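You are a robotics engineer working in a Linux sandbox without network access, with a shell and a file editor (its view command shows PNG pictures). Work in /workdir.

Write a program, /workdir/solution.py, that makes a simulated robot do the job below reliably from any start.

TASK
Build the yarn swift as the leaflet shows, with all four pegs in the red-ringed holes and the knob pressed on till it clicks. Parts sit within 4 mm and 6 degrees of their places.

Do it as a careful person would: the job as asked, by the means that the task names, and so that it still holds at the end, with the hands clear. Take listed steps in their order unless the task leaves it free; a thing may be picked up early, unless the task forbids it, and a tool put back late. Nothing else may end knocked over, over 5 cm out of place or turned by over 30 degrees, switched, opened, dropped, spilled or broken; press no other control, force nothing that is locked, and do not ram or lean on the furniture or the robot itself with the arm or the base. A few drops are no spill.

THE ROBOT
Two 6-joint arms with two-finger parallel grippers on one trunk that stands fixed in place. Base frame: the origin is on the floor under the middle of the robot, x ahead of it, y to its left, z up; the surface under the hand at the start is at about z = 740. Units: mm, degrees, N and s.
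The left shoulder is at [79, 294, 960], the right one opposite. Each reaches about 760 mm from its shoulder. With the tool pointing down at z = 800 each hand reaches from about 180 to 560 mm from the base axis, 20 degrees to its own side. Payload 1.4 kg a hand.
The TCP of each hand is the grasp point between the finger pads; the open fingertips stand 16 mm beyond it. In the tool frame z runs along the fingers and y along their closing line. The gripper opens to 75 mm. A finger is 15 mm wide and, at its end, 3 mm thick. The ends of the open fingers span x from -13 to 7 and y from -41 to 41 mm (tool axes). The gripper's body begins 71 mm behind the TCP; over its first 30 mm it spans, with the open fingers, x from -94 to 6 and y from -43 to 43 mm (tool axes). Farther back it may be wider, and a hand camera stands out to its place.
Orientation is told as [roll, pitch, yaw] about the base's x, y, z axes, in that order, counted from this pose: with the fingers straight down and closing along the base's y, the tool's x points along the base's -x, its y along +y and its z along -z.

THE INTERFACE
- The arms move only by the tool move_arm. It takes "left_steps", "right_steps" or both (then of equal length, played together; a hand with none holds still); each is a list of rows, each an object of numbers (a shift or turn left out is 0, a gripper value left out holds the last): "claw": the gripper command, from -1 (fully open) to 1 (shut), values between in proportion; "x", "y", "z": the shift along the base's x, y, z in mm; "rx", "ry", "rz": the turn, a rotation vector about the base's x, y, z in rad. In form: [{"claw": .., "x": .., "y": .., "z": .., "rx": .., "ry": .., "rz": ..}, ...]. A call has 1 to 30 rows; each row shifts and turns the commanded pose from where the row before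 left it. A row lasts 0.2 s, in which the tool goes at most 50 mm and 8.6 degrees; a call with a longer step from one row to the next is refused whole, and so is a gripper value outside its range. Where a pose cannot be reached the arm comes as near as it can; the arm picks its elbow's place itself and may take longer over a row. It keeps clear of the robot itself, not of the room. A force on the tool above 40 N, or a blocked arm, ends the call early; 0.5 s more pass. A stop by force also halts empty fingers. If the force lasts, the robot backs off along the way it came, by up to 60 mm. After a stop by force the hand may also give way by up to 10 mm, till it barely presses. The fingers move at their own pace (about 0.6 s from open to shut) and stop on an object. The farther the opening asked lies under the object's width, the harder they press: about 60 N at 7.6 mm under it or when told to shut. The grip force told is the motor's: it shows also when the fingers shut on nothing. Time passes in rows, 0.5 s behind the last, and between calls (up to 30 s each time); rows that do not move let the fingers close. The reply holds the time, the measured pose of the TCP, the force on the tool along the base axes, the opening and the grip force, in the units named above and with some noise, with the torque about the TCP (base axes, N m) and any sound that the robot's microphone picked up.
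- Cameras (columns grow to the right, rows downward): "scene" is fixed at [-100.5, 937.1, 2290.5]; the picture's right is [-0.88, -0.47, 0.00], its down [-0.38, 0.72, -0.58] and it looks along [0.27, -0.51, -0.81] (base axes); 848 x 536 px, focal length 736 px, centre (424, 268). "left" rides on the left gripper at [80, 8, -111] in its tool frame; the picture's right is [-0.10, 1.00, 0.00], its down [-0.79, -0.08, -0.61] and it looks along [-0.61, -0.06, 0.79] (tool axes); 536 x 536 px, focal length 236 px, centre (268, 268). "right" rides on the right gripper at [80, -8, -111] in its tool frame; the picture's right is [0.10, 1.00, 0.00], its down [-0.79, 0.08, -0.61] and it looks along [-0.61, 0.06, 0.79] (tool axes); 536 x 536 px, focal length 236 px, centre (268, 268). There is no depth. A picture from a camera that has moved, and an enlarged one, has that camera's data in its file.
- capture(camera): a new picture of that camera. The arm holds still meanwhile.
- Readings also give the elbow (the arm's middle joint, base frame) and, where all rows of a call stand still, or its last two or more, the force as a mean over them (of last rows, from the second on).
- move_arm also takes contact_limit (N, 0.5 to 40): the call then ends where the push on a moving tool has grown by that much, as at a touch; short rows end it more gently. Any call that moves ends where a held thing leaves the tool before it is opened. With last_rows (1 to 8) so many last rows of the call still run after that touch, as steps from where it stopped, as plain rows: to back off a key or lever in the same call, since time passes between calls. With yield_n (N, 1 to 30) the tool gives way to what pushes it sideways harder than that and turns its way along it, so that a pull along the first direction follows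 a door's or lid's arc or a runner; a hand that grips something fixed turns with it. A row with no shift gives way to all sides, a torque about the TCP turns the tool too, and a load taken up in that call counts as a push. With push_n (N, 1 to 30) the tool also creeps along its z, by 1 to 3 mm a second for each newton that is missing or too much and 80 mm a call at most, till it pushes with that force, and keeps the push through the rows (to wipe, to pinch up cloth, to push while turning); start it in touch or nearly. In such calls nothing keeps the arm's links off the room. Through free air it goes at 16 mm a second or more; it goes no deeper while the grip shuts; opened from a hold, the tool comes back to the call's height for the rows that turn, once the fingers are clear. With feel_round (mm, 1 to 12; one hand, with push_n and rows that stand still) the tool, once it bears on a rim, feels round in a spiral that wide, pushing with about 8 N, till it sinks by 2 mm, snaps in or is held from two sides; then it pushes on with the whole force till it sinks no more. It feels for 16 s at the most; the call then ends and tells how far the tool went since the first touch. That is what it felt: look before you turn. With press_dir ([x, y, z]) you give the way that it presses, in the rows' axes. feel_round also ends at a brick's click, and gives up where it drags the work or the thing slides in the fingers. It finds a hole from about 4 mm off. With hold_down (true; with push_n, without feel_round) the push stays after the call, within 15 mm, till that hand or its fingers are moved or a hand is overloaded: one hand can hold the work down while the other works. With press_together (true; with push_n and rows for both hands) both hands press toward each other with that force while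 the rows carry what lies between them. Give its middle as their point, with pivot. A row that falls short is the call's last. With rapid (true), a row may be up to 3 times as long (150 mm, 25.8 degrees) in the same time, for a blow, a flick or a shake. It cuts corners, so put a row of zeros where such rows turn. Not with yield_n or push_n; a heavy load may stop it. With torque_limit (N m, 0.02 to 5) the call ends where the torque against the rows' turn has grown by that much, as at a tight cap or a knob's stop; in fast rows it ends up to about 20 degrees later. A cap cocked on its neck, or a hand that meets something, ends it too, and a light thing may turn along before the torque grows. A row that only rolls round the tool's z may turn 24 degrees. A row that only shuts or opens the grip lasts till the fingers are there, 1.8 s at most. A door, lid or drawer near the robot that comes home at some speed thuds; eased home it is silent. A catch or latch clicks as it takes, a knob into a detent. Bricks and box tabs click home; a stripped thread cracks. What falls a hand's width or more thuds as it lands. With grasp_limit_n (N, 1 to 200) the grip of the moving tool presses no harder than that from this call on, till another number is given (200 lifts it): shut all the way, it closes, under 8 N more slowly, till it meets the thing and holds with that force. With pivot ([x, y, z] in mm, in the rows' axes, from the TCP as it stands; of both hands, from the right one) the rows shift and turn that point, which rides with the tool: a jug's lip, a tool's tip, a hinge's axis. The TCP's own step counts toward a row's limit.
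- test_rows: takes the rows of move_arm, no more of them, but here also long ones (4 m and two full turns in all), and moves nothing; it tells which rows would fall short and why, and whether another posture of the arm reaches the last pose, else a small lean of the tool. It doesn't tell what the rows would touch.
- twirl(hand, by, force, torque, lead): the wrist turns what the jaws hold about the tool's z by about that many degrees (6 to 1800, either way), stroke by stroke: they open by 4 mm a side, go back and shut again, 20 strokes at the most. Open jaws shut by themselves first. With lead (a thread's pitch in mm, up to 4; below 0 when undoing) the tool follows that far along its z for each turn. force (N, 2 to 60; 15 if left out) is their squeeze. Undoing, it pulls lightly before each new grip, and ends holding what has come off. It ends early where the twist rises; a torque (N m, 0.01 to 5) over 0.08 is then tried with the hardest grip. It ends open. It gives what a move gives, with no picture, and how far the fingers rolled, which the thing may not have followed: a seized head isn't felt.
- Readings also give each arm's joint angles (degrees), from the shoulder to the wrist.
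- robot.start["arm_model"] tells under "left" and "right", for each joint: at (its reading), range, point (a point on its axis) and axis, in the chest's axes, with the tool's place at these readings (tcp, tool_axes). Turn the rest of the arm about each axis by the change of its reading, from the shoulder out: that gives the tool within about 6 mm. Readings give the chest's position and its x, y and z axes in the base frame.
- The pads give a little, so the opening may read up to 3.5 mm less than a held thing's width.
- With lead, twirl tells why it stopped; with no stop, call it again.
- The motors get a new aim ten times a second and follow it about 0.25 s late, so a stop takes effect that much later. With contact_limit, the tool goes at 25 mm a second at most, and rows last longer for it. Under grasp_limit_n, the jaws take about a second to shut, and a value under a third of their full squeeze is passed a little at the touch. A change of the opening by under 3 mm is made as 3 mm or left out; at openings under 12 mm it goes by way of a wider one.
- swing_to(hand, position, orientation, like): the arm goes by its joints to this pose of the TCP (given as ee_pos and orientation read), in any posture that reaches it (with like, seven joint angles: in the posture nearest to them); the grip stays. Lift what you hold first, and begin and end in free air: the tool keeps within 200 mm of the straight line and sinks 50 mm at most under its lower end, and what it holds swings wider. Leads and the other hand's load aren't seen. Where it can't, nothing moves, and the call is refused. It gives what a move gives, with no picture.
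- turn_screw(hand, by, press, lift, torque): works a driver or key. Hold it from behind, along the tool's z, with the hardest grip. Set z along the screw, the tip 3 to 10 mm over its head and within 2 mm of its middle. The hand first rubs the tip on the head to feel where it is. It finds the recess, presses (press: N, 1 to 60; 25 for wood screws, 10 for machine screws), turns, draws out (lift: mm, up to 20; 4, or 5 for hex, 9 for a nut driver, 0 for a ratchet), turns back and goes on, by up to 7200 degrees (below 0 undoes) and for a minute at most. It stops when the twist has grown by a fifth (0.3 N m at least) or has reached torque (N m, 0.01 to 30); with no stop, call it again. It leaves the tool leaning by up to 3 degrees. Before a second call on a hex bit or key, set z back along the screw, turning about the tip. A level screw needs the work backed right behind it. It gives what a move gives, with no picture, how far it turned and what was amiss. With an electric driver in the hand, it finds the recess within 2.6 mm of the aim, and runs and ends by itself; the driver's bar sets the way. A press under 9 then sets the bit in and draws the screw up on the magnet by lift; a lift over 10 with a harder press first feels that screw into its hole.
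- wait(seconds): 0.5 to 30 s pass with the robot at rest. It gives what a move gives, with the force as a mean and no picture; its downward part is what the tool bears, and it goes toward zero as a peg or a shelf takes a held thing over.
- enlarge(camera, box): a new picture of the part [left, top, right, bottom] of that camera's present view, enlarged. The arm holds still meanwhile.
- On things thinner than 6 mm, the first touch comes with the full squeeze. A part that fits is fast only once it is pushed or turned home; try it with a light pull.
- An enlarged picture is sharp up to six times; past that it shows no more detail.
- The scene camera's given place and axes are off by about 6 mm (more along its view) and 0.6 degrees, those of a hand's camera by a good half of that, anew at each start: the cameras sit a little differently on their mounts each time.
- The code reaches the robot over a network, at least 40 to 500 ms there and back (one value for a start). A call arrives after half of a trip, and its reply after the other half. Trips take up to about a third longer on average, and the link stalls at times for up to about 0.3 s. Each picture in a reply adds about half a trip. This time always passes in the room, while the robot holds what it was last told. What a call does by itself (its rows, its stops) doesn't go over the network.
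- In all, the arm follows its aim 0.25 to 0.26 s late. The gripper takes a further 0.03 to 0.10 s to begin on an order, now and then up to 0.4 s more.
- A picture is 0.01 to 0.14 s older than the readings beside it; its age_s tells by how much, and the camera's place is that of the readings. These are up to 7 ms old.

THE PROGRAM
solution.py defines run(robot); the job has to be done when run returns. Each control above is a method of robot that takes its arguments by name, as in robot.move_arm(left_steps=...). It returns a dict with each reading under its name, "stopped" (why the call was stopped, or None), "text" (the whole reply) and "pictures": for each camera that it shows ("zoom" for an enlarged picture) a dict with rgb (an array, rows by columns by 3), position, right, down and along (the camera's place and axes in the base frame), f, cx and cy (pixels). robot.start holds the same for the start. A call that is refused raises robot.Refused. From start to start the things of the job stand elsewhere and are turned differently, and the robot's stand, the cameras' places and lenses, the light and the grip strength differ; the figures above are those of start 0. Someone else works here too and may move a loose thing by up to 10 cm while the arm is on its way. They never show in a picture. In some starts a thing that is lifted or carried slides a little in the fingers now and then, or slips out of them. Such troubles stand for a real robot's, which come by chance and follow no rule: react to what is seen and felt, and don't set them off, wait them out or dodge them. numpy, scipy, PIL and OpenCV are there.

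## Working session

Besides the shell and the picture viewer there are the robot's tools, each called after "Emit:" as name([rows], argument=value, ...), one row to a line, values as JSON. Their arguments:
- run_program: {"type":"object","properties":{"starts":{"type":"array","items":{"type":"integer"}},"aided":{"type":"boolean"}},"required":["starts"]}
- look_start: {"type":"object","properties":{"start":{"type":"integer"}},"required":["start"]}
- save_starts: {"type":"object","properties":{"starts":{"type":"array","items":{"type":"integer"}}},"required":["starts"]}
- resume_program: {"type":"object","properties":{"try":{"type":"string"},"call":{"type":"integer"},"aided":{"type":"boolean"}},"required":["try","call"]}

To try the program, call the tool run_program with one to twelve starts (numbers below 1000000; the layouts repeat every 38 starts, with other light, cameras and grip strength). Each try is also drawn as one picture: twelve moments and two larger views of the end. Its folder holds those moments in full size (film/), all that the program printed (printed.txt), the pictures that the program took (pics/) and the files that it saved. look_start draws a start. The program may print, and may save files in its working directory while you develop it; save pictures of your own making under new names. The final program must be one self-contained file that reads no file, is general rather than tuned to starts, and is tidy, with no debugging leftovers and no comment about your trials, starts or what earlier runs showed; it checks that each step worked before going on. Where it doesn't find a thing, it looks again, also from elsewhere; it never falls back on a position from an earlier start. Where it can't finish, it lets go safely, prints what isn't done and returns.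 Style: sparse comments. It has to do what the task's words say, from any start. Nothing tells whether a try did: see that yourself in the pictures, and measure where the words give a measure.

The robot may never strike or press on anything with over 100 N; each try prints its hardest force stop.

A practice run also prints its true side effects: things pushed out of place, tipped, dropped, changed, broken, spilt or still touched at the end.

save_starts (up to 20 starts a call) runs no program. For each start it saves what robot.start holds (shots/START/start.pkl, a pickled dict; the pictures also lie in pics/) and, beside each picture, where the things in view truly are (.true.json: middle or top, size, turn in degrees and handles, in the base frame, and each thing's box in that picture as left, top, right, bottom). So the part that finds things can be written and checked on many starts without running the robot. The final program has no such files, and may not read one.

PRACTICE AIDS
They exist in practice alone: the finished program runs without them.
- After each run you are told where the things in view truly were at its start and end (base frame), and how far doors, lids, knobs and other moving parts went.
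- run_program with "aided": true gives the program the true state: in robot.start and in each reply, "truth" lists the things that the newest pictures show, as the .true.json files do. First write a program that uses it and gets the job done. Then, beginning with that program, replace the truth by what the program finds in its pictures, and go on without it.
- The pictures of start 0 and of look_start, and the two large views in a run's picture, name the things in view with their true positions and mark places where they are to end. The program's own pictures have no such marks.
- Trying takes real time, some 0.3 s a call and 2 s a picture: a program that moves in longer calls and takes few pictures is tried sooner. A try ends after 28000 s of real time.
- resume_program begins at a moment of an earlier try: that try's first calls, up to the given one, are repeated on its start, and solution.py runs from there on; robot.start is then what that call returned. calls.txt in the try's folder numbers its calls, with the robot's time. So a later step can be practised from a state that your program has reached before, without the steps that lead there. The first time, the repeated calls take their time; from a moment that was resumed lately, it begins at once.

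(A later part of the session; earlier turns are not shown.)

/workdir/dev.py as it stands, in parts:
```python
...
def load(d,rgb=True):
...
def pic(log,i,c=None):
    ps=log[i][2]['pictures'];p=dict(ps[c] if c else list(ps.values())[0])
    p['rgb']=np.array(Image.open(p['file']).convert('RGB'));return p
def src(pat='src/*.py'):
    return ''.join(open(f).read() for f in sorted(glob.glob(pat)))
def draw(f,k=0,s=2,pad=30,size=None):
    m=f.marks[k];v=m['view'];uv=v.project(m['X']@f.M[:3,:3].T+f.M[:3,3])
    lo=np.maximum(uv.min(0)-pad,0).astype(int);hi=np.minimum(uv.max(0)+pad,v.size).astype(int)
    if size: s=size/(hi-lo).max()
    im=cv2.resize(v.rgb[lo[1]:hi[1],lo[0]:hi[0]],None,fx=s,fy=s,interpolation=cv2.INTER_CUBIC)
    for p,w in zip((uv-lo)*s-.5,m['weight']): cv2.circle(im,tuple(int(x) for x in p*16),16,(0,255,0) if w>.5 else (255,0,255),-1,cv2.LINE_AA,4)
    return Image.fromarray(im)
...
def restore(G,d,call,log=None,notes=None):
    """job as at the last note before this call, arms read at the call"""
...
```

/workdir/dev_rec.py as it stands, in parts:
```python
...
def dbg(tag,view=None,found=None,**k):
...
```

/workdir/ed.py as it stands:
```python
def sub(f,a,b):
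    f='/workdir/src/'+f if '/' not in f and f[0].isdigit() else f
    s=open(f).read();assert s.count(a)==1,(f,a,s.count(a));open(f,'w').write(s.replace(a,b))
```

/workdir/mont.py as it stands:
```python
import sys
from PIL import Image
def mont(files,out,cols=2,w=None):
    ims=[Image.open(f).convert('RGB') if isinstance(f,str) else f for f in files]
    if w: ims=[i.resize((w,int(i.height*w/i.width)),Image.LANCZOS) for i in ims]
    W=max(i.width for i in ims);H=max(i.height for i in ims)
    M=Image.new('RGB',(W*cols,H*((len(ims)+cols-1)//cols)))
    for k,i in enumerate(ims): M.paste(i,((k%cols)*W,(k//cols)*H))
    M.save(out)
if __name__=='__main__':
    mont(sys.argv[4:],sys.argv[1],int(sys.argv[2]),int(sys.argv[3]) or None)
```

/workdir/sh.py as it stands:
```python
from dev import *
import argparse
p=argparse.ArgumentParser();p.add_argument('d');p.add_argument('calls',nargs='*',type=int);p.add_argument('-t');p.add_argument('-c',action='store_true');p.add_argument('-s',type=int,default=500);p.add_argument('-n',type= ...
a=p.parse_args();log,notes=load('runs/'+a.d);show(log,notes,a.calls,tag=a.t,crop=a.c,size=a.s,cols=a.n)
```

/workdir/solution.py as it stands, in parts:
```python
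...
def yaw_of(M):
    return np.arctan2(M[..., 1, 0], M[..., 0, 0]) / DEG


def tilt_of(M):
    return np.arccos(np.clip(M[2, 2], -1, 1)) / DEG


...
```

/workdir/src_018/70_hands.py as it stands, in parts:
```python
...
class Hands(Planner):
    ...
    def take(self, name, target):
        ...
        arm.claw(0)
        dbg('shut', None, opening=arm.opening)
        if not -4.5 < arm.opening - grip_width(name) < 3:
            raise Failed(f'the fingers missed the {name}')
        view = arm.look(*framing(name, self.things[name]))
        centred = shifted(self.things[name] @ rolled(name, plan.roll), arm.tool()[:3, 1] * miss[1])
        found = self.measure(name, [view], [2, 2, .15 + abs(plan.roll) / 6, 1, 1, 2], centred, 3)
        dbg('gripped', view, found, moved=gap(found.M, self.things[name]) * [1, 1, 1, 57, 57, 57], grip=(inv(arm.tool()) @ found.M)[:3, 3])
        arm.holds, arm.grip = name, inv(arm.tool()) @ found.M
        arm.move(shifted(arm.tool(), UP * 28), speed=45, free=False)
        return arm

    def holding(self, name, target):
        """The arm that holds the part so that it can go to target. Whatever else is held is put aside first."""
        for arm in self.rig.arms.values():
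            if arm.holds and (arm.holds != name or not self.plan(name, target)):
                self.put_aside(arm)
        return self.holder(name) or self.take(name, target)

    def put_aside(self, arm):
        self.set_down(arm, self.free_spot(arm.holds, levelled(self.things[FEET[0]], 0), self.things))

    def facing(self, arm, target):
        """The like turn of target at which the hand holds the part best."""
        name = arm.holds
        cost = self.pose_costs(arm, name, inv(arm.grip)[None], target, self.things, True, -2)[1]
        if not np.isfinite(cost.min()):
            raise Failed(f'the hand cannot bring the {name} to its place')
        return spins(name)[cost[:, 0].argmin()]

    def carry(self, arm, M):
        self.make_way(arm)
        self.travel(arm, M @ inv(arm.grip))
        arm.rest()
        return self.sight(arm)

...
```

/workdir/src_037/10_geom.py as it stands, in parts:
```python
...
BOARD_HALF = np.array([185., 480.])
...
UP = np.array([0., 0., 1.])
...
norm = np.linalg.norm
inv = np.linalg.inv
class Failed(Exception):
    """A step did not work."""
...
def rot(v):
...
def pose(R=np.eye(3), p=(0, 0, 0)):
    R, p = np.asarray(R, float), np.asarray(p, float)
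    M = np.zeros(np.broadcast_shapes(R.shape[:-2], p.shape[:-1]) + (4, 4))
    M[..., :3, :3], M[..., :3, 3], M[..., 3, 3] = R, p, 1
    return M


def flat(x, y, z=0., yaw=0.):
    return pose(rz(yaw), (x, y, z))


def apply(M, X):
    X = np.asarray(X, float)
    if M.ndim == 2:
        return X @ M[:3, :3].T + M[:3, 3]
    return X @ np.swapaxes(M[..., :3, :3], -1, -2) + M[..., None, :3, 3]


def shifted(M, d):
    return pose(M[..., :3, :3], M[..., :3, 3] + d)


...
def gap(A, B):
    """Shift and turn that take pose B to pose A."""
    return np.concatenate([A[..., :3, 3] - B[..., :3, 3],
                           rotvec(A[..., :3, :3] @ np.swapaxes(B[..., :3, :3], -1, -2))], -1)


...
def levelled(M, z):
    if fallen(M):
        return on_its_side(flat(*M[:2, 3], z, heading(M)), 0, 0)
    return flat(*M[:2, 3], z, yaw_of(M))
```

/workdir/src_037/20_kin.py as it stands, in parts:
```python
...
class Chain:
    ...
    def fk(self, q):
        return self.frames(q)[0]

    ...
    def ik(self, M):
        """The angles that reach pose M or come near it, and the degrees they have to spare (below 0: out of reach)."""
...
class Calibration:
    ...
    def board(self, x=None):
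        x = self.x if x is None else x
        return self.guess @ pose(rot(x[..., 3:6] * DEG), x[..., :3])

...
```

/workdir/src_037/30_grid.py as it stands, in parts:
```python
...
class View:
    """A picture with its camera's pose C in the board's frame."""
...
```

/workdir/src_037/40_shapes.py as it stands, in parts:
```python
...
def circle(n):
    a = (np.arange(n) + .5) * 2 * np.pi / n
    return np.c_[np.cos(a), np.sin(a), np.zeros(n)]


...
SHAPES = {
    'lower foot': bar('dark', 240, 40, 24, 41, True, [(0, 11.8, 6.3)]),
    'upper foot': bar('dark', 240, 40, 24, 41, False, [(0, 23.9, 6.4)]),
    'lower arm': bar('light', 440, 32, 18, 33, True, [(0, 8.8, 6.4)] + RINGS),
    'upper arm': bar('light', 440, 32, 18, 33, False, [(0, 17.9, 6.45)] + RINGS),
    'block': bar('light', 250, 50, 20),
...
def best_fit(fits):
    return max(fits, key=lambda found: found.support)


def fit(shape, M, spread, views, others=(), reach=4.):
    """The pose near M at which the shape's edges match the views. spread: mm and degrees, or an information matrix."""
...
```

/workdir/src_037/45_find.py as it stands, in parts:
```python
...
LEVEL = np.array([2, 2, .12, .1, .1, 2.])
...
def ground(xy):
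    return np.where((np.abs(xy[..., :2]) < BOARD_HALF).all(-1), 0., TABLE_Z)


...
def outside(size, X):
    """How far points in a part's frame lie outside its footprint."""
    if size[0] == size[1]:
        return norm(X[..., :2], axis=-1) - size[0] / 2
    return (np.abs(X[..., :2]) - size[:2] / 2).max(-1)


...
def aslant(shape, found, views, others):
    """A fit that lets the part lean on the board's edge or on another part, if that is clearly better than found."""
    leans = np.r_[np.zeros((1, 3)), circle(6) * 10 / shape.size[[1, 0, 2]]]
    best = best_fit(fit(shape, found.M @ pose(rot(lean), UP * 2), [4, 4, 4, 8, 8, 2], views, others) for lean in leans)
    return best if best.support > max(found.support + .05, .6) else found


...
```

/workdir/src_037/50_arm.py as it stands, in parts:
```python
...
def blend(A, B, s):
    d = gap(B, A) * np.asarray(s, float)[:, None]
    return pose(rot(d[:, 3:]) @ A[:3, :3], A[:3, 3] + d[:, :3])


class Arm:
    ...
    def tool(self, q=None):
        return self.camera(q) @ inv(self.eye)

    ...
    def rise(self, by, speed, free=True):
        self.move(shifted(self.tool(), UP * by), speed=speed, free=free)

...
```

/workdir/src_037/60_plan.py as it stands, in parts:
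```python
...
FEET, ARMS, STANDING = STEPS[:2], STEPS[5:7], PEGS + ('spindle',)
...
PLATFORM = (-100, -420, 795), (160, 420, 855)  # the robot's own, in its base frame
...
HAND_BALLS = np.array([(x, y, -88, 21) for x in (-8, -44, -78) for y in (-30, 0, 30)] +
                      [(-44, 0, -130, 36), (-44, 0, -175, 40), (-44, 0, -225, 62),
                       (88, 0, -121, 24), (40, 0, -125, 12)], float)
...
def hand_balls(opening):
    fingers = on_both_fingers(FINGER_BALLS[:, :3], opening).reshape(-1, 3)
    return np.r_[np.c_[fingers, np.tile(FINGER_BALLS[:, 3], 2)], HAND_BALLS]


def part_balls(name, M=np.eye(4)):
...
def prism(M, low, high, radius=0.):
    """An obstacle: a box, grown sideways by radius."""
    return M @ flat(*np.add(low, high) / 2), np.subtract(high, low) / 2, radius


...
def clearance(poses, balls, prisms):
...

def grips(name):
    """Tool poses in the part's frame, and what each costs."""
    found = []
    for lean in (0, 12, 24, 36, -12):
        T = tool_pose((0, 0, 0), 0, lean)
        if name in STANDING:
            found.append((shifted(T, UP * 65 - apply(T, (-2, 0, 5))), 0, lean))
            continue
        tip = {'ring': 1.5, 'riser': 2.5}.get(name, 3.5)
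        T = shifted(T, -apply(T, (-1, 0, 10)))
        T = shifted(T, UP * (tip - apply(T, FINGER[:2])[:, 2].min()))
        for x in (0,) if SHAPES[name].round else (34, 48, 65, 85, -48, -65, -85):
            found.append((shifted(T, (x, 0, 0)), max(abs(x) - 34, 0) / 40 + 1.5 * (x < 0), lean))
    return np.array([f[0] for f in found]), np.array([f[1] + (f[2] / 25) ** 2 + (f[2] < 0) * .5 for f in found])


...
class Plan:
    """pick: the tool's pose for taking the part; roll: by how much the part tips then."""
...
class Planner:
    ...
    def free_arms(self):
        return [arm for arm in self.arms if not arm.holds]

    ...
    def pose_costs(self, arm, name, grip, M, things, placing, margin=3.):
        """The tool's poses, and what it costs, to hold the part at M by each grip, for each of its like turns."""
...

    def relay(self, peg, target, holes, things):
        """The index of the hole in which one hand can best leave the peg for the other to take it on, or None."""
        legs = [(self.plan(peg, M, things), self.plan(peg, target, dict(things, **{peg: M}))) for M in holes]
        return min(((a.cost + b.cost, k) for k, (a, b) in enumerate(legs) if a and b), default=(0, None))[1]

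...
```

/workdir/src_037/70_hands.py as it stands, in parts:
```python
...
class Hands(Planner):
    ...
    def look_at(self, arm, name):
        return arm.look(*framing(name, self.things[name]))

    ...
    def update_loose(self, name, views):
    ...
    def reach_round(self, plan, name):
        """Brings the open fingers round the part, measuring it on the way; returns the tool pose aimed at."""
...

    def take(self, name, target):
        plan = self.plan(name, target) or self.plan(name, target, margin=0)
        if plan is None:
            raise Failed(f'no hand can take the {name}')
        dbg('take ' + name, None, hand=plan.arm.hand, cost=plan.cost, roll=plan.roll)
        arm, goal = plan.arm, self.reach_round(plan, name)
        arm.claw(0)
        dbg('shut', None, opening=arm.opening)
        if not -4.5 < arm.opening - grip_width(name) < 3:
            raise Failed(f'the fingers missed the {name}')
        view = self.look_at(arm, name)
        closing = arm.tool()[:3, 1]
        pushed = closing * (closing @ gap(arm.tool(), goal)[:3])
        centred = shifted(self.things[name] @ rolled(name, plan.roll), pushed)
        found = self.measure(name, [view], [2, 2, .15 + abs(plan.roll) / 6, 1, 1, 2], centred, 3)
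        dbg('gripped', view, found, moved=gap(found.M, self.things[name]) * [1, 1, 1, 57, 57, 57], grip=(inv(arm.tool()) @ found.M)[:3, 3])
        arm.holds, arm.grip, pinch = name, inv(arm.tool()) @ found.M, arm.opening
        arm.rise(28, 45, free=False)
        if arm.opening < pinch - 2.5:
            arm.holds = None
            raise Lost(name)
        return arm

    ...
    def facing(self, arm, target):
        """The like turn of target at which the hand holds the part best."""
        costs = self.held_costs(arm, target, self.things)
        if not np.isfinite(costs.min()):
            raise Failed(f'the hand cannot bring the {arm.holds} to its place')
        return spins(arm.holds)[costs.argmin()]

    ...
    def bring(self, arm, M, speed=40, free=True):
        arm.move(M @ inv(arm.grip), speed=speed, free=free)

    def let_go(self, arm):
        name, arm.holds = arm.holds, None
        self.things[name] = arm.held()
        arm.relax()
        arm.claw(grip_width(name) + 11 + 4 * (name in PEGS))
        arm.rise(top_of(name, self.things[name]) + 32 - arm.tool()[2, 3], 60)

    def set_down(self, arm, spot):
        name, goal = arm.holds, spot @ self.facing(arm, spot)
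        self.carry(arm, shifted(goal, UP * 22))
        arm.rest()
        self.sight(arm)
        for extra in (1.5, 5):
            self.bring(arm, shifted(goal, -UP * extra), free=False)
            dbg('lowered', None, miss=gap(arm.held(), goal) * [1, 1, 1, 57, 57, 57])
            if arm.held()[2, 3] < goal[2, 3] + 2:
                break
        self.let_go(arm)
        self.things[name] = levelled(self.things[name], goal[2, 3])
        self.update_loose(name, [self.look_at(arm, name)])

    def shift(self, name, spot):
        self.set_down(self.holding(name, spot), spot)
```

```bash
cd /workdir && cat > t100.py <<'E'
from dev import *
exec(src('src/[0-8]*.py'));dbg=lambda *a,**k:None
d=sys.argv[1];log,notes=load('runs/'+d)
for c,(n,a,r) in enumerate(log):
    if n=='move_arm' and 'out of reach' in r.get('text',''):
        j=restore(globals(),d,c-1,log,notes);arm=j.rig.arms['left']
        M=arm.chain.fk(arm.aim);P=[]
        for row in a['left_steps']:
            M=pose(rot([row[k] for k in('rx','ry','rz')])@M[:3,:3],M[:3,3]+[row[k] for k in 'xyz']);P.append(M)
        P=np.array(P);op=(1-a['left_steps'][-1].get('claw',-1))*37.5
        print(c,len(P),'open',arm.opening,op,re.findall(r'row[^|\n]*',r['text'])[0][:230])
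        for o in (op,75):
            b=hand_balls(o);print('  fing',o,clearance(P,b[:-len(HAND_BALLS)],[prism(np.eye(4),*PLATFORM)])[-8:])
        sh=prism(flat(*arm.chain.point[0,:2]),(0,0,850),(0,0,1020),60)
        print('  hand/platform',clearance(P,HAND_BALLS,[prism(np.eye(4),*PLATFORM)])[-8:]);print('  hand/shoulder',clearance(P,hand_balls(op),[sh])[-8:])
        print('  last cmd',P[-1][:3,3],'x',P[-1][:3,0],'z',P[-1][:3,2],'true',(j.rig.cal.board()@arm.tool(arm.chain.ik(P[-1])[0] if hasattr(arm.chain,'ik') else None))[:3,3])
E
python t100.py 039_start26
```

```text
198 29 open 56.8 49.0 row 28 (row 28: the arm would meet the robot's body; short by 6.0 mm and 0.0 degrees)
  fing 49.0 [37.59 29.01 14.19 11.23 10.63 10.18  8.84  8.84]
  fing 75 [31.4  24.88  9.21 -1.3  -1.89 -2.35 -3.68 -3.68]
  hand/platform [60.   60.   60.   60.   53.   37.86 24.94 24.94]
  hand/shoulder [60. 60. 60. 60. 60. 60. 60. 60.]
  last cmd [200.62 188.21 796.12] x [ 0.    0.92 -0.4 ] z [-0.27 -0.38 -0.88] true [203.57 196.54 802.8 ]
225 18 open 58.9 49.0 row 14 (row 14: the arm would meet the robot's body; short by 18.0 mm and 0.0 degrees)
  fing 49.0 [47.91 32.5  13.95  5.9   5.33  4.81  4.54  4.54]
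  fing 75 [40.64 28.38 14.35 -3.86 -5.   -6.82 -7.73 -7.73]
  hand/platform [60.   60.   60.   60.   42.4  28.24 17.93 17.93]
  hand/shoulder [60.   60.   54.26 53.54 52.95 52.41 51.82 51.82]
  last cmd [195.42 205.11 795.62] x [-0.04 -0.98  0.18] z [-0.28 -0.16 -0.94] true [204.97 209.04 803.44]
251 29 open 58.9 46.0 row 27 (row 27: the arm would meet the robot's body; short by 10.0 mm and 0.0 degrees)
  fing 46.0 [33.02 28.73 19.12 15.35 12.24  8.34  5.61  5.61]
  fing 75 [25.21 20.7   8.47  1.07 -1.   -5.95 -8.69 -8.69]
  hand/platform [60.   60.   60.   60.   54.26 37.8  22.72 22.72]
  hand/shoulder [53.93 46.67 42.6  41.95 41.23 40.68 39.98 39.98]
  last cmd [203.01 346.23 798.94] x [ 0.08  0.98 -0.17] z [-0.15 -0.15 -0.98] true [207.23 342.95 802.79]
277 29 open 55.8 46.0 row 27 (row 27: the arm would meet the robot's body; short by 6.0 mm and 0.0 degrees)
  fing 46.0 [33.61 28.36 18.71 14.89 11.77  8.02  5.25  5.25]
  fing 75 [24.99 19.84  8.06  0.59 -1.36 -6.29 -9.06 -9.06]
  hand/platform [60.   60.   60.   60.   53.67 37.13 21.98 21.98]
  hand/shoulder [53.29 48.45 44.69 44.03 43.35 42.82 42.13 42.13]
  last cmd [203.14 306.11 798.85] x [ 0.08  0.98 -0.18] z [-0.14 -0.17 -0.98] true [205.67 306.47 802.88]
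303 19 open 55.8 49.0 row 15 (row 15: the arm would meet the robot's body; short by 21.0 mm and 0.0 degrees)
  fing 49.0 [43.99 28.36  8.92  1.59  0.95  0.45  0.16  0.16]
  fing 75 [ 37.17  25.62  11.02  -4.    -5.    -8.   -11.   -11.  ]
  hand/platform [60.   60.   60.   56.13 38.82 24.71 14.11 14.11]
  hand/shoulder [60.   60.   53.33 52.55 51.9  51.39 50.77 50.77]
  last cmd [191.04 187.57 795.66] x [-0.04 -0.98  0.19] z [-0.29 -0.17 -0.94] true [200.21 192.95 803.04]
329 29 open 58.9 46.0 row 27 (row 27: the arm would meet the robot's body; short by 13.0 mm and 0.0 degrees)
  fing 46.0 [35.23 31.04 21.86 17.21 11.83  8.95  5.4   5.4 ]
  fing 75 [26.82 22.58 11.6   2.93  0.37 -5.19 -7.97 -7.97]
  hand/platform [60.   60.   60.   60.   51.02 33.9  17.87 17.87]
  hand/shoulder [52.4  46.88 43.48 42.87 42.25 41.79 41.16 41.16]
  last cmd [205.56 341.74 800.65] x [0.11 0.99 0.03] z [-0.13  0.05 -0.99] true [207.68 341.58 802.55]
```

```bash
cd /workdir && python - <<'E'
from dev import *
exec(src('src/[0-8]*.py'))
log,notes=load('runs/039_start26')
for n in notes:
    if n['tag'] in('take lower arm','loose lower arm','SITE') and n['call']<230:
        M=n['things']['lower arm'] if 'M' not in n else n['M'];print(n['call'],n['tag'],M[:3,3],'tilt %.1f yaw %.1f'%(tilt_of(M),yaw_of(M)))
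E
grep -n "def aslant" -A28 solution.py; grep -n "def ground" -A6 solution.py; grep -n "def settled" -A16 solution.py; python sh.py 039_start26 171 -s 700 -n 1
```

```text
20 SITE [-177.12  295.54   -0.39] tilt 10.6 yaw 87.2
167 take lower arm [-177.12  295.54   -0.39] tilt 10.6 yaw 87.2
171 loose lower arm [-174.57  295.2    -0.07] tilt 3.2 yaw 87.2
197 SITE [-176.58  295.28   -0.23] tilt 9.0 yaw 87.2
197 take lower arm [-176.58  295.28   -0.23] tilt 9.0 yaw 87.2
224 SITE [-176.71  295.31   -0.06] tilt 9.5 yaw 87.2
224 take lower arm [-176.71  295.31   -0.06] tilt 9.5 yaw 87.2
696:def aslant(shape, found, views, others):
697-    """A fit that lets the part lean on the board's edge or on another part, if that is clearly better than found."""
698-    leans = np.r_[np.zeros((1, 3)), circle(6) * 10 / shape.size[[1, 0, 2]]]
699-    best = best_fit(fit(shape, found.M @ pose(rot(lean), UP * 2), [4, 4, 4, 8, 8, 2], views, others) for lean in leans)
700-    return best if best.support > max(found.support + .05, .6) else found
701-
702-
703-def lying_fit(shape, middle, views, others):
704-    """The best fit of a rod whose axis is roughly the x axis of middle, either way round."""
705-    starts = [on_its_side(middle @ flat(x, y, 0, turn + end), shape.size[2], 0)
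706-              for x in (-2, 2) for y in (-2, 0, 2) for turn in (-3, 3) for end in (0, 180)]
707-    spread = LEVEL * [2, 2, 1, 1, 1, 2] if tilt_of(middle) < 1 else [4, 4, .7, 1.2, 1.2, 4]
708-    return best_fit(fit(shape, M, spread, views, others, 2.3) for M in starts)
709-
710-
711-def resting(X, steps, things):
712-    """Middle height and slope of sticks that are let down on the board and the parts; X: their points at steps."""
713-    top = ground(X)
714-    for name, M in things.items():
715-        size = SHAPES[name].size
716-        if M[2, 3] < 20 and size[2] < 50:
717-            top = np.where(outside(size, apply(inv(M), X)) < 2, np.maximum(top, M[2, 3] + size[2]), top)
718-    i, j = np.nonzero((steps[:, None] < 0) & (steps > 0))
719-    slopes = (top[:, j] - top[:, i]) / (steps[j] - steps[i])
720-    heights = top[:, i] - slopes * steps[i]
721-    return heights.max(1), slopes[np.arange(len(X)), heights.argmax(1)]
722-
723-
724-class Survey:
671:def ground(xy):
672-    return np.where((np.abs(xy[..., :2]) < BOARD_HALF).all(-1), 0., TABLE_Z)
673-
674-
675-def colour_shares(rgb):
676-    tones = np.log(cv2.GaussianBlur(rgb.astype('f4'), (0, 0), 1) + 6)
677-    r, g, b = np.moveaxis(tones - np.median(tones[blue_mask(rgb)], 0), -1, 0)
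784:    def settled(self, name, M, others):
785-        """The best fit near M of a part that lies flat or, over the board's edge, aslant."""
786-        shape = SHAPES[name]
787-        starts = [M] + [M @ flat(d, 0) for d in (-9, 9) if not shape.round]
788-        found = best_fit(fit(shape, start, LEVEL * [3, 3, 1, 1, 1, 1], self.views, others, 5) for start in starts)
789-        if found.support > .25 and (outside(2 * BOARD_HALF, M[:3, 3]) > -15 or found.support < .6):
790-            return aslant(shape, found, self.views, others)
791-        return found
792-
793-    def streaks(self, shape, things, count):
794-        """Where a rod may lie, flat or on other parts: frames with x along it, and how well its colour shows there."""
795-        width, _, length = shape.size
796-        volume = np.stack([self.thin(shape.colour, z) for z in range(0, 43, 6)], -1)
797-        seeds = CELLS.reshape(-1, 3)[np.argsort(-volume.max(-1), None)[:5000]]
798-        middles = pose(rz(np.arange(0, 180, 6))[:, None], seeds).reshape(-1, 4, 4)
799-        steps = np.linspace(-.46, .46, 16) * length
800-        X = apply(middles, np.outer(steps, [1, 0, 0]))
```

View /workdir/pics/a.png

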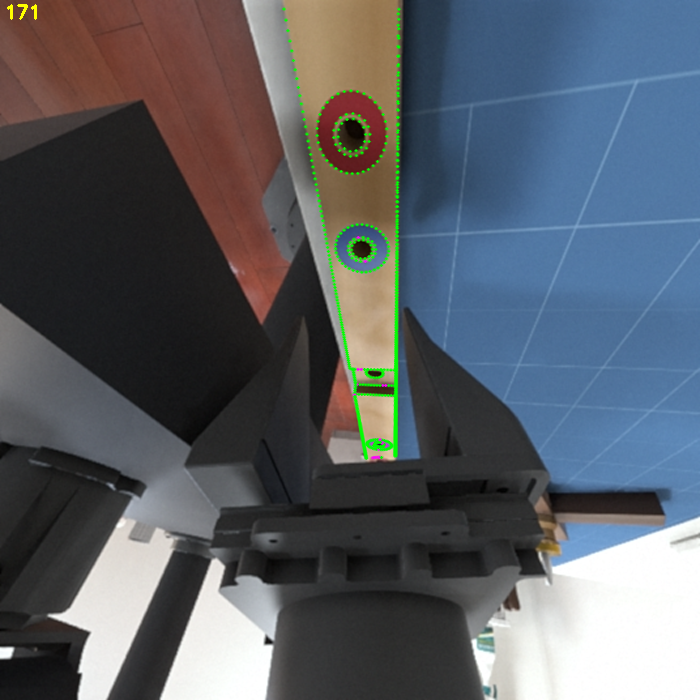

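```bash
cd /workdir && cat t98.py | head -30; sed -n '/^class Survey/,/^    def settled/p' src/45_find.py; sed -n '/    def find(self/,$p' src/45_find.py
```

```text
"""offline rod finder: t98.py RUN..."""
from dev import *
exec(src('src/[0-8]*.py'));dbg=lambda *a,**k:None
dbg=lambda *a,**k:print('  ',k.get('fits','')[:400])
def case(d,nviews=8):
    log,notes=load('runs/'+d)
    sv=[n for n in notes if n['tag']=='survey']
    later=[n for n in sv if n['call']>(100 if d[:3]=='035' else 30)][:nviews]
    views=[]
    for n in later:
        c,C,info,scr=n['view']
        if info is not None:
            v=View(pic(log,c),C,'x');v.info,v.screens=info,scr;views.append(v)
    things=dict(later[-1]['things'])
    return views,things
ims=[]
for d in sys.argv[1:]:
    views,things=case(d);t0=time.time()
    S=Survey(views,[placed(box((0, -230, 0), (10, 270, 310)), LEAFLET)])
    if 'block' in things: things['block']=fit(SHAPES['block'],things['block'],LEVEL,views,solids_of(things,'block')).M
    for name in [n for n in ('spindle',)+PEGS if n not in things]:
        M=S.find_rod(name,things,[levelled(things['block'],0)@flat(*IN_BLOCK[name])])
        print(d,name,'%.0fs'%(time.time()-t0),None if M is None else (apply(M,UP*SHAPES[name].size[2]/2).round(),round(tilt_of(M)),round(heading(M))),flush=True)
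        if M is not None:
            f=fit(SHAPES[name],M,[.1]*6,views,solids_of(things));things[name]=M
            if f.marks: ims.append(draw(f,int(np.argmax([len(m['X']) for m in f.marks])),size=250))
if ims: mont(ims,'pics/a.png',5)
class Survey:
    """Finds things by their colours in maps made from several views, and makes sure of them by their edges."""

    def __init__(self, views, walls=()):
        self.views, self.shares, self.open = views, [colour_shares(view.rgb) for view in views], []
        for view in views:
            uv = np.stack(np.meshgrid(*[np.arange(2., n, 4) for n in view.size]), -1)
            covered = hidden(view.on_plane(uv).reshape(-1, 3), view.C[:3, 3], view.screens + list(walls), 2)
            self.open.append(cv2.resize(1 - covered.reshape(uv.shape[:2]).astype('f4'), tuple(view.size)))

    def agreement(self, mix, X):
        """From -1 to 1: how far all views agree on this mix of colours at the points X; 0 where none sees them."""
        total, weights = 0, 1e-6
        for view, shares, clear in zip(self.views, self.shares, self.open):
            uv = view.project(X)
            seen = view.inside(uv, 2) & (view.depth(X) > 60) & (sample(clear, uv) > .9)
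            weight = seen * (300 / norm(X - view.C[:3, 3], axis=-1)) ** 3
            total = total + weight * np.log(sample(sum(shares[c] * k for c, k in mix.items()), uv) + .15)
            weights = weights + weight
        return ((np.exp(total / weights) - .65) * 2 * np.minimum(weights / .1, 1)).astype('f4')

    def map(self, mix, z):
        return self.agreement(mix, CELLS + UP * z)

    def thin(self, colour, z):
        """From 0 to 2: the map of the colour, less all that is wider than a rod. Grey tells only on the board."""
        evidence = cv2.morphologyEx(self.map({colour: 1}, z), cv2.MORPH_TOPHAT, np.ones((7, 7)))
        return evidence * (outside(2 * BOARD_HALF, CELLS) < (-8 if colour == 'grey' else 100))

    def board_middle(self):
        evidence = self.map({'board': 1}, 0) - self.map({'grey': 1}, 0)
        middles = [np.array([x, y, 0.]) for x in range(-150, 151, 50) for y in range(-250, 251, 50)]
        return max(middles, key=lambda m: evidence[outside(2 * BOARD_HALF, CELLS - m) < 0].sum())

    def candidates(self, colour, size, things, count):
        mix = {colour: 1, **{'dark': {'light': .6, 'grey': .6}, 'light': {'dark': .5, 'grey': .3}}.get(colour, {})}
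        z = min(size[2], 18) if colour == 'red' else size[2]
        evidence = self.thin(colour, z) - 1 if colour == 'grey' else self.map(mix, z)
        for name, M in things.items():
            if M[2, 3] < size[2] + 8:
                evidence[outside(SHAPES[name].size, apply(inv(M), CELLS)) < 3] = -.5
        steps = np.arange(-size[0] // 2 // CELL - 5, size[0] // 2 // CELL + 6) * CELL
        patch = np.stack(np.meshgrid(steps - steps.mean(), steps - steps.mean(), 0., indexing='ij'), -1)[:, :, 0]
        best, turns = np.full(evidence.shape, -9.), np.zeros(evidence.shape)
        for turn in [0] if size[0] == size[1] else np.arange(0, 180, 900 / size[0]):
            d = outside(size, patch @ rz(turn))
            body, rim = d < -1, (d > 2) & (d < 12)
            kernel = body / body.sum() - .6 * rim / rim.sum()
            score = cv2.filter2D(evidence, -1, kernel.astype('f4'), borderType=cv2.BORDER_CONSTANT)
            turns[score > best], best = turn, np.maximum(best, score)
        beyond = outside(2 * BOARD_HALF, CELLS)
        best = np.where(beyond > 100, -9, best - np.clip(beyond / 100, 0, .7))
        for _ in range(count):
            k = np.unravel_index(best.argmax(), best.shape)
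            if best[k] < .1:
                return
            M = flat(*CELLS[k][:2], ground(CELLS[k]), turns[k])
            yield M
            best[outside(size, apply(inv(M), CELLS)) < 4] = -9

    def settled(self, name, M, others):
    def find(self, name, things):
        """The part's pose among the other things, or None."""
        shape, others, best = SHAPES[name], solids_of(things), (.42, None)
        for M in self.candidates(shape.colour, shape.size, things, 3 + 2 * shape.round):
            found = self.settled(name, M, others)
            score = found.support
            if name in TWINS and TWINS[name] not in things and score > best[0]:
                twin = fit(SHAPES[TWINS[name]], found.M, LEVEL, self.views, others, 2)
                dbg('twin', None, own=found.at_middle(), twin=twin.at_middle(), score=0)
                score -= 3 * max(twin.at_middle() - found.at_middle(), 0)
            dbg('candidate ' + name, None, at=found.M[:3, 3], yaw=yaw_of(found.M), sup=found.support, score=score)
            if score > best[0] and found.count > 30:
                best = score, found.M
            if shape.round and best[0] > .7:
                break
        return best[1]
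```

```bash
cd /workdir && cat > t101.py <<'E'
from dev import *
exec(src('src/[0-8]*.py'));dbg=lambda *a,**k:None
for d in sys.argv[1:]:
    log,notes=load('runs/'+d)
    sv=[n for n in notes if n['tag']=='survey'];views=[]
    site=[n for n in notes if n['tag']=='SITE'][0];things=dict(site['things'])
    for n in [n for n in sv if n['call']>site['call']][:8]:
        c,C,info,scr=n['view']
        if info is not None:
            v=View(pic(log,c),C,'x');v.info,v.screens=info,scr;views.append(v)
    M=things['lower arm'];S=SHAPES['lower arm'];print(d,M[:3,3],tilt_of(M))
    for dx in (-4,-2,0,2,4):
        f=fit(S,shifted(levelled(M,0),(dx,0,0)),LEVEL*[3,3,1,1,1,1],views,[],3);g=aslant(S,f,views,[])
        print(dx,'level',f.M[:3,3],'%.2f'%f.support,'aslant',g.M[:3,3],'%.1f %.2f'%(tilt_of(g.M),g.support),g.M[:3,2])
    f=fit(S,shifted(levelled(M,0),(2,0,0)),LEVEL,views,[],3)
    mont([draw(f,k,size=600) for k in range(min(4,len(f.marks)))],'pics/a.png',4)
E
python t101.py 039_start26; grep -n "^def fit" -A60 src/40_shapes.py | head -110
```

```text
039_start26 [-177.12  295.54   -0.39] 10.55080033658534
-4 level [-177.88  295.34   -0.01] 0.46 aslant [-176.71  295.29   -0.26] 9.4 0.76 [ 0.16 -0.01  0.99]
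-2 level [-176.02  295.27   -0.01] 0.57 aslant [-176.62  295.26   -0.2 ] 9.1 0.76 [ 0.16 -0.01  0.99]
0 level [-173.95  295.16   -0.04] 0.71 aslant [-173.95  295.16   -0.04] 0.1 0.71 [0. 0. 1.]
2 level [-173.95  295.16   -0.04] 0.71 aslant [-173.95  295.16   -0.04] 0.1 0.71 [0. 0. 1.]
4 level [-173.95  295.16   -0.04] 0.71 aslant [-173.95  295.16   -0.04] 0.1 0.71 [0. 0. 1.]
190:def fit(shape, M, spread, views, others=(), reach=4.):
191-    """The pose near M at which the shape's edges match the views. spread: mm and degrees, or an information matrix."""
192-    prior = information(spread) if np.ndim(spread) == 1 else spread
193-    if shape.round:
194-        prior = prior + 1e5 * np.outer(*[np.r_[0, 0, 0, M[:3, 2]]] * 2)
195-    first = M
196-    for width in (reach, max(reach / 2.5, .8), .5):
197-        marks = [m for m in (edge_marks(shape, M, view, others, width) for view in views) if m]
198-        for anneal in (.6, .45, .35, .3, .3):
199-            H, g = prior.copy(), prior @ gap(M, first)
200-            for m in marks:
201-                view, P = m['view'], apply(M, m['X'])
202-                uv, n = view.project(P), m['normal']
203-                r = ((uv - m['uv']) * n).sum(1)[:, None] - m['where']
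204-                w = m['trust'] * np.exp(-r ** 2 / (2 * (anneal * m['soft']) ** 2))
205-                total = w.sum(1) + 1e-9
206-                m['miss'], m['weight'] = (w * r).sum(1) / total, total / (total + .15)
207-                G = np.c_[n * view.f, -((uv - view.centre) * n).sum(1)] / view.depth(P)[:, None] @ view.C[:3, :3].T
208-                J = np.c_[G, np.cross(P - M[:3, 3], G)]
209-                weight = m['weight'] / (.3 * m['soft']) ** 2 / 4
210-                H += J.T @ (J * weight[:, None])
211-                g += J.T @ (weight * m['miss'])
212-            M = nudged(M, -np.linalg.solve(H, g))
213-    return Fit(M, marks)
```

```bash
cd /workdir && cat ed.py && grep -n "def circle" -A4 src/*.py && grep -n "def levelled" -A4 src/*.py && grep -n "def outside" -A8 src/*.py && cat t21.py && python - <<'E'
from ed import sub
sub('src/45_find.py','''    """A fit that lets the part lean on the board's edge or on another part, if that is clearly better than found."""
    leans = np.r_[np.zeros((1, 3)), circle(6) * 10 / shape.size[[1, 0, 2]]]
    best = best_fit(fit(shape, found.M @ pose(rot(lean), UP * 2), [4, 4, 4, 8, 8, 2], views, others) for lean in leans)
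    return best if best.support > max(found.support + .05, .6) else found
''','''    """A fit that lets the part lean on the board's edge or on another part, if that is clearly better than level."""
    leans = np.r_[np.zeros((1, 3)), circle(6) * 10 / shape.size[[1, 0, 2]]]
    best = best_fit(fit(shape, found.M @ pose(rot(lean), UP * 2), [4, 4, 4, 8, 8, 2], views, others) for lean in leans)
    top, underside = apply(best.M, UP * shape.size[2]), apply(best.M, circle(8) * shape.size / 2)
    level = best_fit([found, fit(shape, flat(*top[:2], ground(top), yaw_of(best.M)), LEVEL, views, others, 3)])
    sunk = max((ground(underside) - underside[:, 2]).max() - 1, 0)
    return best if best.support - .05 * sunk > max(level.support + .05, .6) else level
''')
sub('src/60_plan.py','''def grips(name):
    """Tool poses in the part's frame, and what each costs."""''','''def grips(name, places=(34, 48, 65, 85, -48, -65, -85)):
    """Tool poses in the part's frame, and what each costs; a bar is held at these places along it."""''')
sub('src/60_plan.py','''(0,) if SHAPES[name].round else (34, 48, 65, 85, -48, -65, -85):''','''(0,) if SHAPES[name].round else places:''')
sub('src/60_plan.py','''    def relay(self, peg''','''    def plan_drag(self, name, target, limit):
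        """A plan and a spot for drawing a bar over the board to where it is easier to take, if one costs less."""
        here, prisms, best = self.things[name], self.prisms(self.things, name), None
        grip, own = grips(name, np.outer([1, -1], np.linspace(55, SHAPES[name].size[0] / 2 - 16, 5)).ravel())
        picks = {arm: self.pose_costs(arm, name, grip, here, self.things, False) for arm in self.free_arms()}
        for x, y, turn in itertools.product((0, 50, -50), (25, -25, 45, -45), (0, 8, -8)):
            spot = levelled(here, 0) @ flat(x, y, 0, turn)
            room = clearance(blend(here, spot, np.linspace(0, 1, 6)), part_balls(name), prisms)
            if room[1:].min() < min(room[0] - 1, 8) or outside(2 * BOARD_HALF, spot[:3, 3]) > -25:
                continue
            for arm, (poses, pick) in picks.items():
                cost = pick + own / 3 + norm((x, y, 4 * turn)) / 50
                if cost.min() < limit:
                    cost += self.pose_costs(arm, name, grip, spot, self.things, False)[1] / 2
                onward = cost.min() < limit and self.plan(name, target, dict(self.things, **{name: spot}))
                if onward and not onward.roll and cost.min() + onward.cost < limit:
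                    limit = cost.min() + onward.cost
                    best = Plan(limit, arm, poses.reshape(-1, 4, 4)[cost.argmin()]), spot
        return best

    def relay(self, peg''')
sub('src/70_hands.py','''    def take(self, name, target):
        plan = self.plan(name, target) or self.plan(name, target, margin=0)
        if plan is None:
            raise Failed(f'no hand can take the {name}')
        dbg('take ' + name, None, hand=plan.arm.hand, cost=plan.cost, roll=plan.roll)
        arm, goal = plan.arm, self.reach_round(plan, name)
''','''    def grasp(self, plan, name):
        dbg('take ' + name, None, hand=plan.arm.hand, cost=plan.cost, roll=plan.roll)
        arm, goal = plan.arm, self.reach_round(plan, name)
''')
sub('src/70_hands.py','''        arm.holds, arm.grip, pinch = name, inv(arm.tool()) @ found.M, arm.opening
        arm.rise(28, 45, free=False)
''','''        arm.holds, arm.grip = name, inv(arm.tool()) @ found.M
        return arm

    def draw_out(self, name, target):
        """Drags a bar to where the fingers get round it squarely, if they do not where it lies."""
        plan = self.plan(name, target)
        limit = plan.cost + (5 if plan.roll else -6) if plan else np.inf
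        drag = limit > 2 and self.plan_drag(name, target, limit)
        if drag:
            plan, spot = drag
            dbg('DRAG ' + name, None, by=gap(spot, self.things[name]) * [1, 1, 1, 57, 57, 57], x=(inv(self.things[name]) @ plan.pick)[0, 3])
            arm = self.grasp(plan, name)
            try:
                self.bring(arm, shifted(spot, UP), 30, free=False)
            finally:
                self.leave(arm, 0)

    def take(self, name, target):
        if name in FEET + ARMS:
            self.draw_out(name, target)
        plan = self.plan(name, target) or self.plan(name, target, margin=0)
        if plan is None:
            raise Failed(f'no hand can take the {name}')
        arm = self.grasp(plan, name)
        pinch = arm.opening
        arm.rise(28, 45, free=False)
''')
sub('src/70_hands.py','''    def set_down(self, arm, spot):
        name, goal = arm.holds, spot @ self.facing(arm, spot)
''','''    def leave(self, arm, height):
        """Lets go of a part that rests at this height, and measures where it has stayed."""
        name = arm.holds
        self.let_go(arm)
        self.things[name] = levelled(self.things[name], height)
        self.update_loose(name, [self.look_at(arm, name)])

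    def set_down(self, arm, spot):
        goal = spot @ self.facing(arm, spot)
''')
sub('src/70_hands.py','''        self.let_go(arm)
        self.things[name] = levelled(self.things[name], goal[2, 3])
        self.update_loose(name, [self.look_at(arm, name)])

    def shift''','''        self.leave(arm, goal[2, 3])

    def shift''')
E
python t101.py 039_start26
```

```text
def sub(f,a,b):
    f='/workdir/src/'+f if '/' not in f and f[0].isdigit() else f
    s=open(f).read();assert s.count(a)==1,(f,a,s.count(a));open(f,'w').write(s.replace(a,b))
src/40_shapes.py:19:def circle(n):
src/40_shapes.py-20-    a = (np.arange(n) + .5) * 2 * np.pi / n
src/40_shapes.py-21-    return np.c_[np.cos(a), np.sin(a), np.zeros(n)]
src/40_shapes.py-22-
src/40_shapes.py-23-
src/10_geom.py:140:def levelled(M, z):
src/10_geom.py-141-    if fallen(M):
src/10_geom.py-142-        return on_its_side(flat(*M[:2, 3], z, heading(M)), 0, 0)
src/10_geom.py-143-    return flat(*M[:2, 3], z, yaw_of(M))
src/45_find.py:31:def outside(size, X):
src/45_find.py-32-    """How far points in a part's frame lie outside its footprint."""
src/45_find.py-33-    if size[0] == size[1]:
src/45_find.py-34-        return norm(X[..., :2], axis=-1) - size[0] / 2
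src/45_find.py-35-    return (np.abs(X[..., :2]) - size[:2] / 2).max(-1)
src/45_find.py-36-
src/45_find.py-37-
src/45_find.py-38-def solids_of(things, *without):
src/45_find.py-39-    return [placed(solid, M) for name, M in things.items() if name not in without for solid in SHAPES[name].solids]
from t20 import *
for k in map(int,sys.argv[1:]) if sys.argv[1:] else range(26):
    P,B=setup(k);t0=time.time();site,moves=P.choose_site();seats=P.layout(site);out=['%s %d'%((B@site)[:2,3].astype(int),yaw_of(site))]
    park={h:inv(B)@tool_pose((250,s*500,965),s*35) for h,s in zip(HANDS,(1,-1))}
    def go(a,T,tag):
        r=P.route(a,T);a.q=r[2][-1];zs=a.tool(np.concatenate(r))[:,2,3];return int(zs.max())
    for h,a in P.rig.arms.items(): a.q=a.joints(park[h])
    def carry(n,M):
        p=P.plan(n,M)
        if not p: out.append('NOPLAN '+n);P.things[n]=M;return
        p.grip=inv(P.things[n]@rolled(n,p.roll))@p.pick
        if p.roll: out.append('roll%d'%p.roll)
        a=p.arm;a.opening=grip_width(n)+14
        try:
            go(a,shifted(p.pick,UP*50),'');a.q=a.joints(shifted(p.pick,UP*25));a.holds,a.grip=n,inv(p.grip);a.opening-=14
            poses,c=P.pose_costs(a,n,p.grip[None],M,P.things,True,-2);T=poses[c[:,0].argmin(),0]
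            top=max(94-M[2,3],0) if n in('riser','ring')+ARMS else 25
            z=go(a,shifted(T,UP*(top+30)),'');out.append(f'{a.hand[0]}{p.cost:.0f}')
            a.holds=None;P.things[n]=M;a.q=a.joints(shifted(T,UP*60));a.opening+=14;go(a,park[a.hand],'')
        except Failed as e: out.append(f'{n}:{e}');a.holds=None;P.things[n]=M;a.q=a.joints(park[a.hand])
    for n,M in moves: out.append(n+'>');carry(n,M)
    out.append('|')
    for n in STEPS:
        if n!='lower foot': carry(n,seats[n])
        P.done.append(n)
    a,n,g=P.plan_swing(6);out.append('sw %s %d'%(a.hand[0],g[0,3]))
    print(k,'%.0fs'%(time.time()-t0),' '.join(out),flush=True)
039_start26 [-177.12  295.54   -0.39] 10.55080033658534
-4 level [-177.88  295.34   -0.01] 0.46 aslant [-173.95  295.16   -0.04] 0.1 0.71 [0. 0. 1.]
-2 level [-176.02  295.27   -0.01] 0.57 aslant [-173.95  295.16   -0.04] 0.1 0.71 [0. 0. 1.]
0 level [-173.95  295.16   -0.04] 0.71 aslant [-173.95  295.16   -0.04] 0.1 0.71 [0. 0. 1.]
2 level [-173.95  295.16   -0.04] 0.71 aslant [-173.95  295.16   -0.04] 0.1 0.71 [0. 0. 1.]
4 level [-173.95  295.16   -0.04] 0.71 aslant [-173.95  295.16   -0.04] 0.1 0.71 [0. 0. 1.]
```

Emit:
save_starts(starts=[26,27,28,29,30,31,32,33,34,35,36,37])

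```text
shots/26: start.pkl, pics/000_scene.true.json, pics/000_right.true.json, pics/000_left.true.json
shots/27: start.pkl, pics/000_scene.true.json, pics/000_right.true.json, pics/000_left.true.json
shots/28: start.pkl, pics/000_scene.true.json, pics/000_right.true.json, pics/000_left.true.json
shots/29: start.pkl, pics/000_scene.true.json, pics/000_right.true.json, pics/000_left.true.json
shots/30: start.pkl, pics/000_scene.true.json, pics/000_right.true.json, pics/000_left.true.json
shots/31: start.pkl, pics/000_scene.true.json, pics/000_right.true.json, pics/000_left.true.json
shots/32: start.pkl, pics/000_scene.true.json, pics/000_right.true.json, pics/000_left.true.json
shots/33: start.pkl, pics/000_scene.true.json, pics/000_right.true.json, pics/000_left.true.json
shots/34: start.pkl, pics/000_scene.true.json, pics/000_right.true.json, pics/000_left.true.json
shots/35: start.pkl, pics/000_scene.true.json, pics/000_right.true.json, pics/000_left.true.json
shots/36: start.pkl, pics/000_scene.true.json, pics/000_right.true.json, pics/000_left.true.json
shots/37: start.pkl, pics/000_scene.true.json, pics/000_right.true.json, pics/000_left.true.json
```

```bash
cd /workdir && cat t20.py; grep -l "layouts.pkl" *.py; ls shots/26 shots/26/*
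```

```text
from dev import *
exec(src('src/[1-6]*.py'))
L=pickle.load(open('layouts.pkl','rb'))
class R: pass
def setup(k):
    r=R();r.start=pickle.load(open(f'shots/{k}/start.pkl','rb'));B,things=L[k];rig=Rig(r);rig.cal.guess=B;P=Planner(rig);P.things=dict(things);return P,B
if __name__=='__main__':
  for k in map(int,sys.argv[1:]) if sys.argv[1:] else range(26):
    P,B=setup(k);t=time.time();site=P.choose_site();S=B@site
    seats=P.layout(site);th=dict(P.things);mv=P.in_the_way(site,th);out=[]
    for n in mv: del th[n]
    for n in STEPS:
        if n in th:
            p=P.plan(n,seats[n],th);out.append('%s%.1f/%d'%(p.arm.hand[0],p.cost,round(np.arcsin(p.grip[0,2])/DEG)) if p else 'NONE')
        else: out.append('-')
        th[n]=seats[n]
    print(k,'%.0fs'%(time.time()-t),S[:2,3].astype(int),int(yaw_of(S)),'stay'*(site is P.things['lower foot']),mv,' '.join(out),flush=True)
t19.py
t20.py
t95.py
shots/26/start.pkl

shots/26:
pics
start.pkl

shots/26/pics:
000_left.json
000_left.png
000_left.true.json
000_right.json
000_right.png
000_right.true.json
000_scene.json
000_scene.png
000_scene.true.json
```

```bash
cd /workdir && cat t19.py; python -c "
import json;d=json.load(open('shots/26/pics/000_scene.true.json'));print(str(d)[:500])"
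```

```text
from dev import *
exec(src('src/[12]*.py'))
for k in (0,5):
  st=pickle.load(open(f'shots/{k}/start.pkl','rb'))
  for h in HANDS:
    ch=Chain(st,h);rng=np.random.default_rng(0)
    q=np.array([0,30,80,50,90,0])*DEG+rng.uniform(-1,1,(2000,6))*np.array([70,30,40,35,50,110])*DEG
    t=time.time();q2,sp=ch.ik(ch.fk(q));print(time.time()-t,np.abs(q2-q).max(0)/DEG,np.abs(gap(ch.fk(q2),ch.fk(q))).max(0))
L=[]
for k in range(26):
    th={}
    for f in glob.glob(f'shots/{k}/pics/*.true.json'):
        for t in json.load(open(f))['things']: th[(t['name'],tuple(t['centre']))]=t
    b=[t for t in th.values() if 'block' in t['name']][0];bb=[t for t in th.values() if 'board' in t['name']]
    B=flat(*bb[0]['centre'][:2],746,bb[0]['yaw']+90) if bb else flat(b['centre'][0]-20,b['centre'][1]+310,746,0);things={};n=0
    for t in sorted(th.values(),key=lambda t:-t['centre'][1]):
        m=t['name'].replace('swift ','').replace('bearing ','').replace('peg block','block')
        if m=='peg': n+=1;m=f'peg {n}'
        if 'board' not in m and 'leaf' not in m: things[m]=inv(B)@flat(*t['centre'][:2],t['foot_top_z'][0] if not t['tilt'] else 746,t['yaw'])
    L.append((B,things))
    if k>17: print(k,len(things),B[:2,3].astype(int),' '.join('%s(%d,%d,%d)'%(m[0]+m[-4:-2],*(B@M)[:2,3],wrap(yaw_of(B@M),180)) for m,M in sorted(things.items()) if 'peg' not in m and m not in('spindle','block')))
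pickle.dump(L,open('layouts.pkl','wb'))
{'time_s': 0.0, 'things': [{'name': 'lower swift foot', 'centre': [454.0, 17.0, 758.0], 'size': [240.0, 40.0, 24.0], 'yaw': -72.0, 'tilt': 0, 'foot_top_z': [746.0, 770.0], 'box': [360, 180, 392, 270]}, {'name': 'upper swift foot', 'centre': [324.0, 271.0, 758.0], 'size': [240.0, 40.0, 24.0], 'yaw': -90.0, 'tilt': 0, 'foot_top_z': [746.0, 770.0], 'box': [348, 276, 433, 410]}, {'name': 'swift spindle', 'centre': [399.0, -349.0, 795.0], 'size': [12.0, 12.0, 89.0], 'yaw': -90.0, 'tilt': 0, 'foot_top
```

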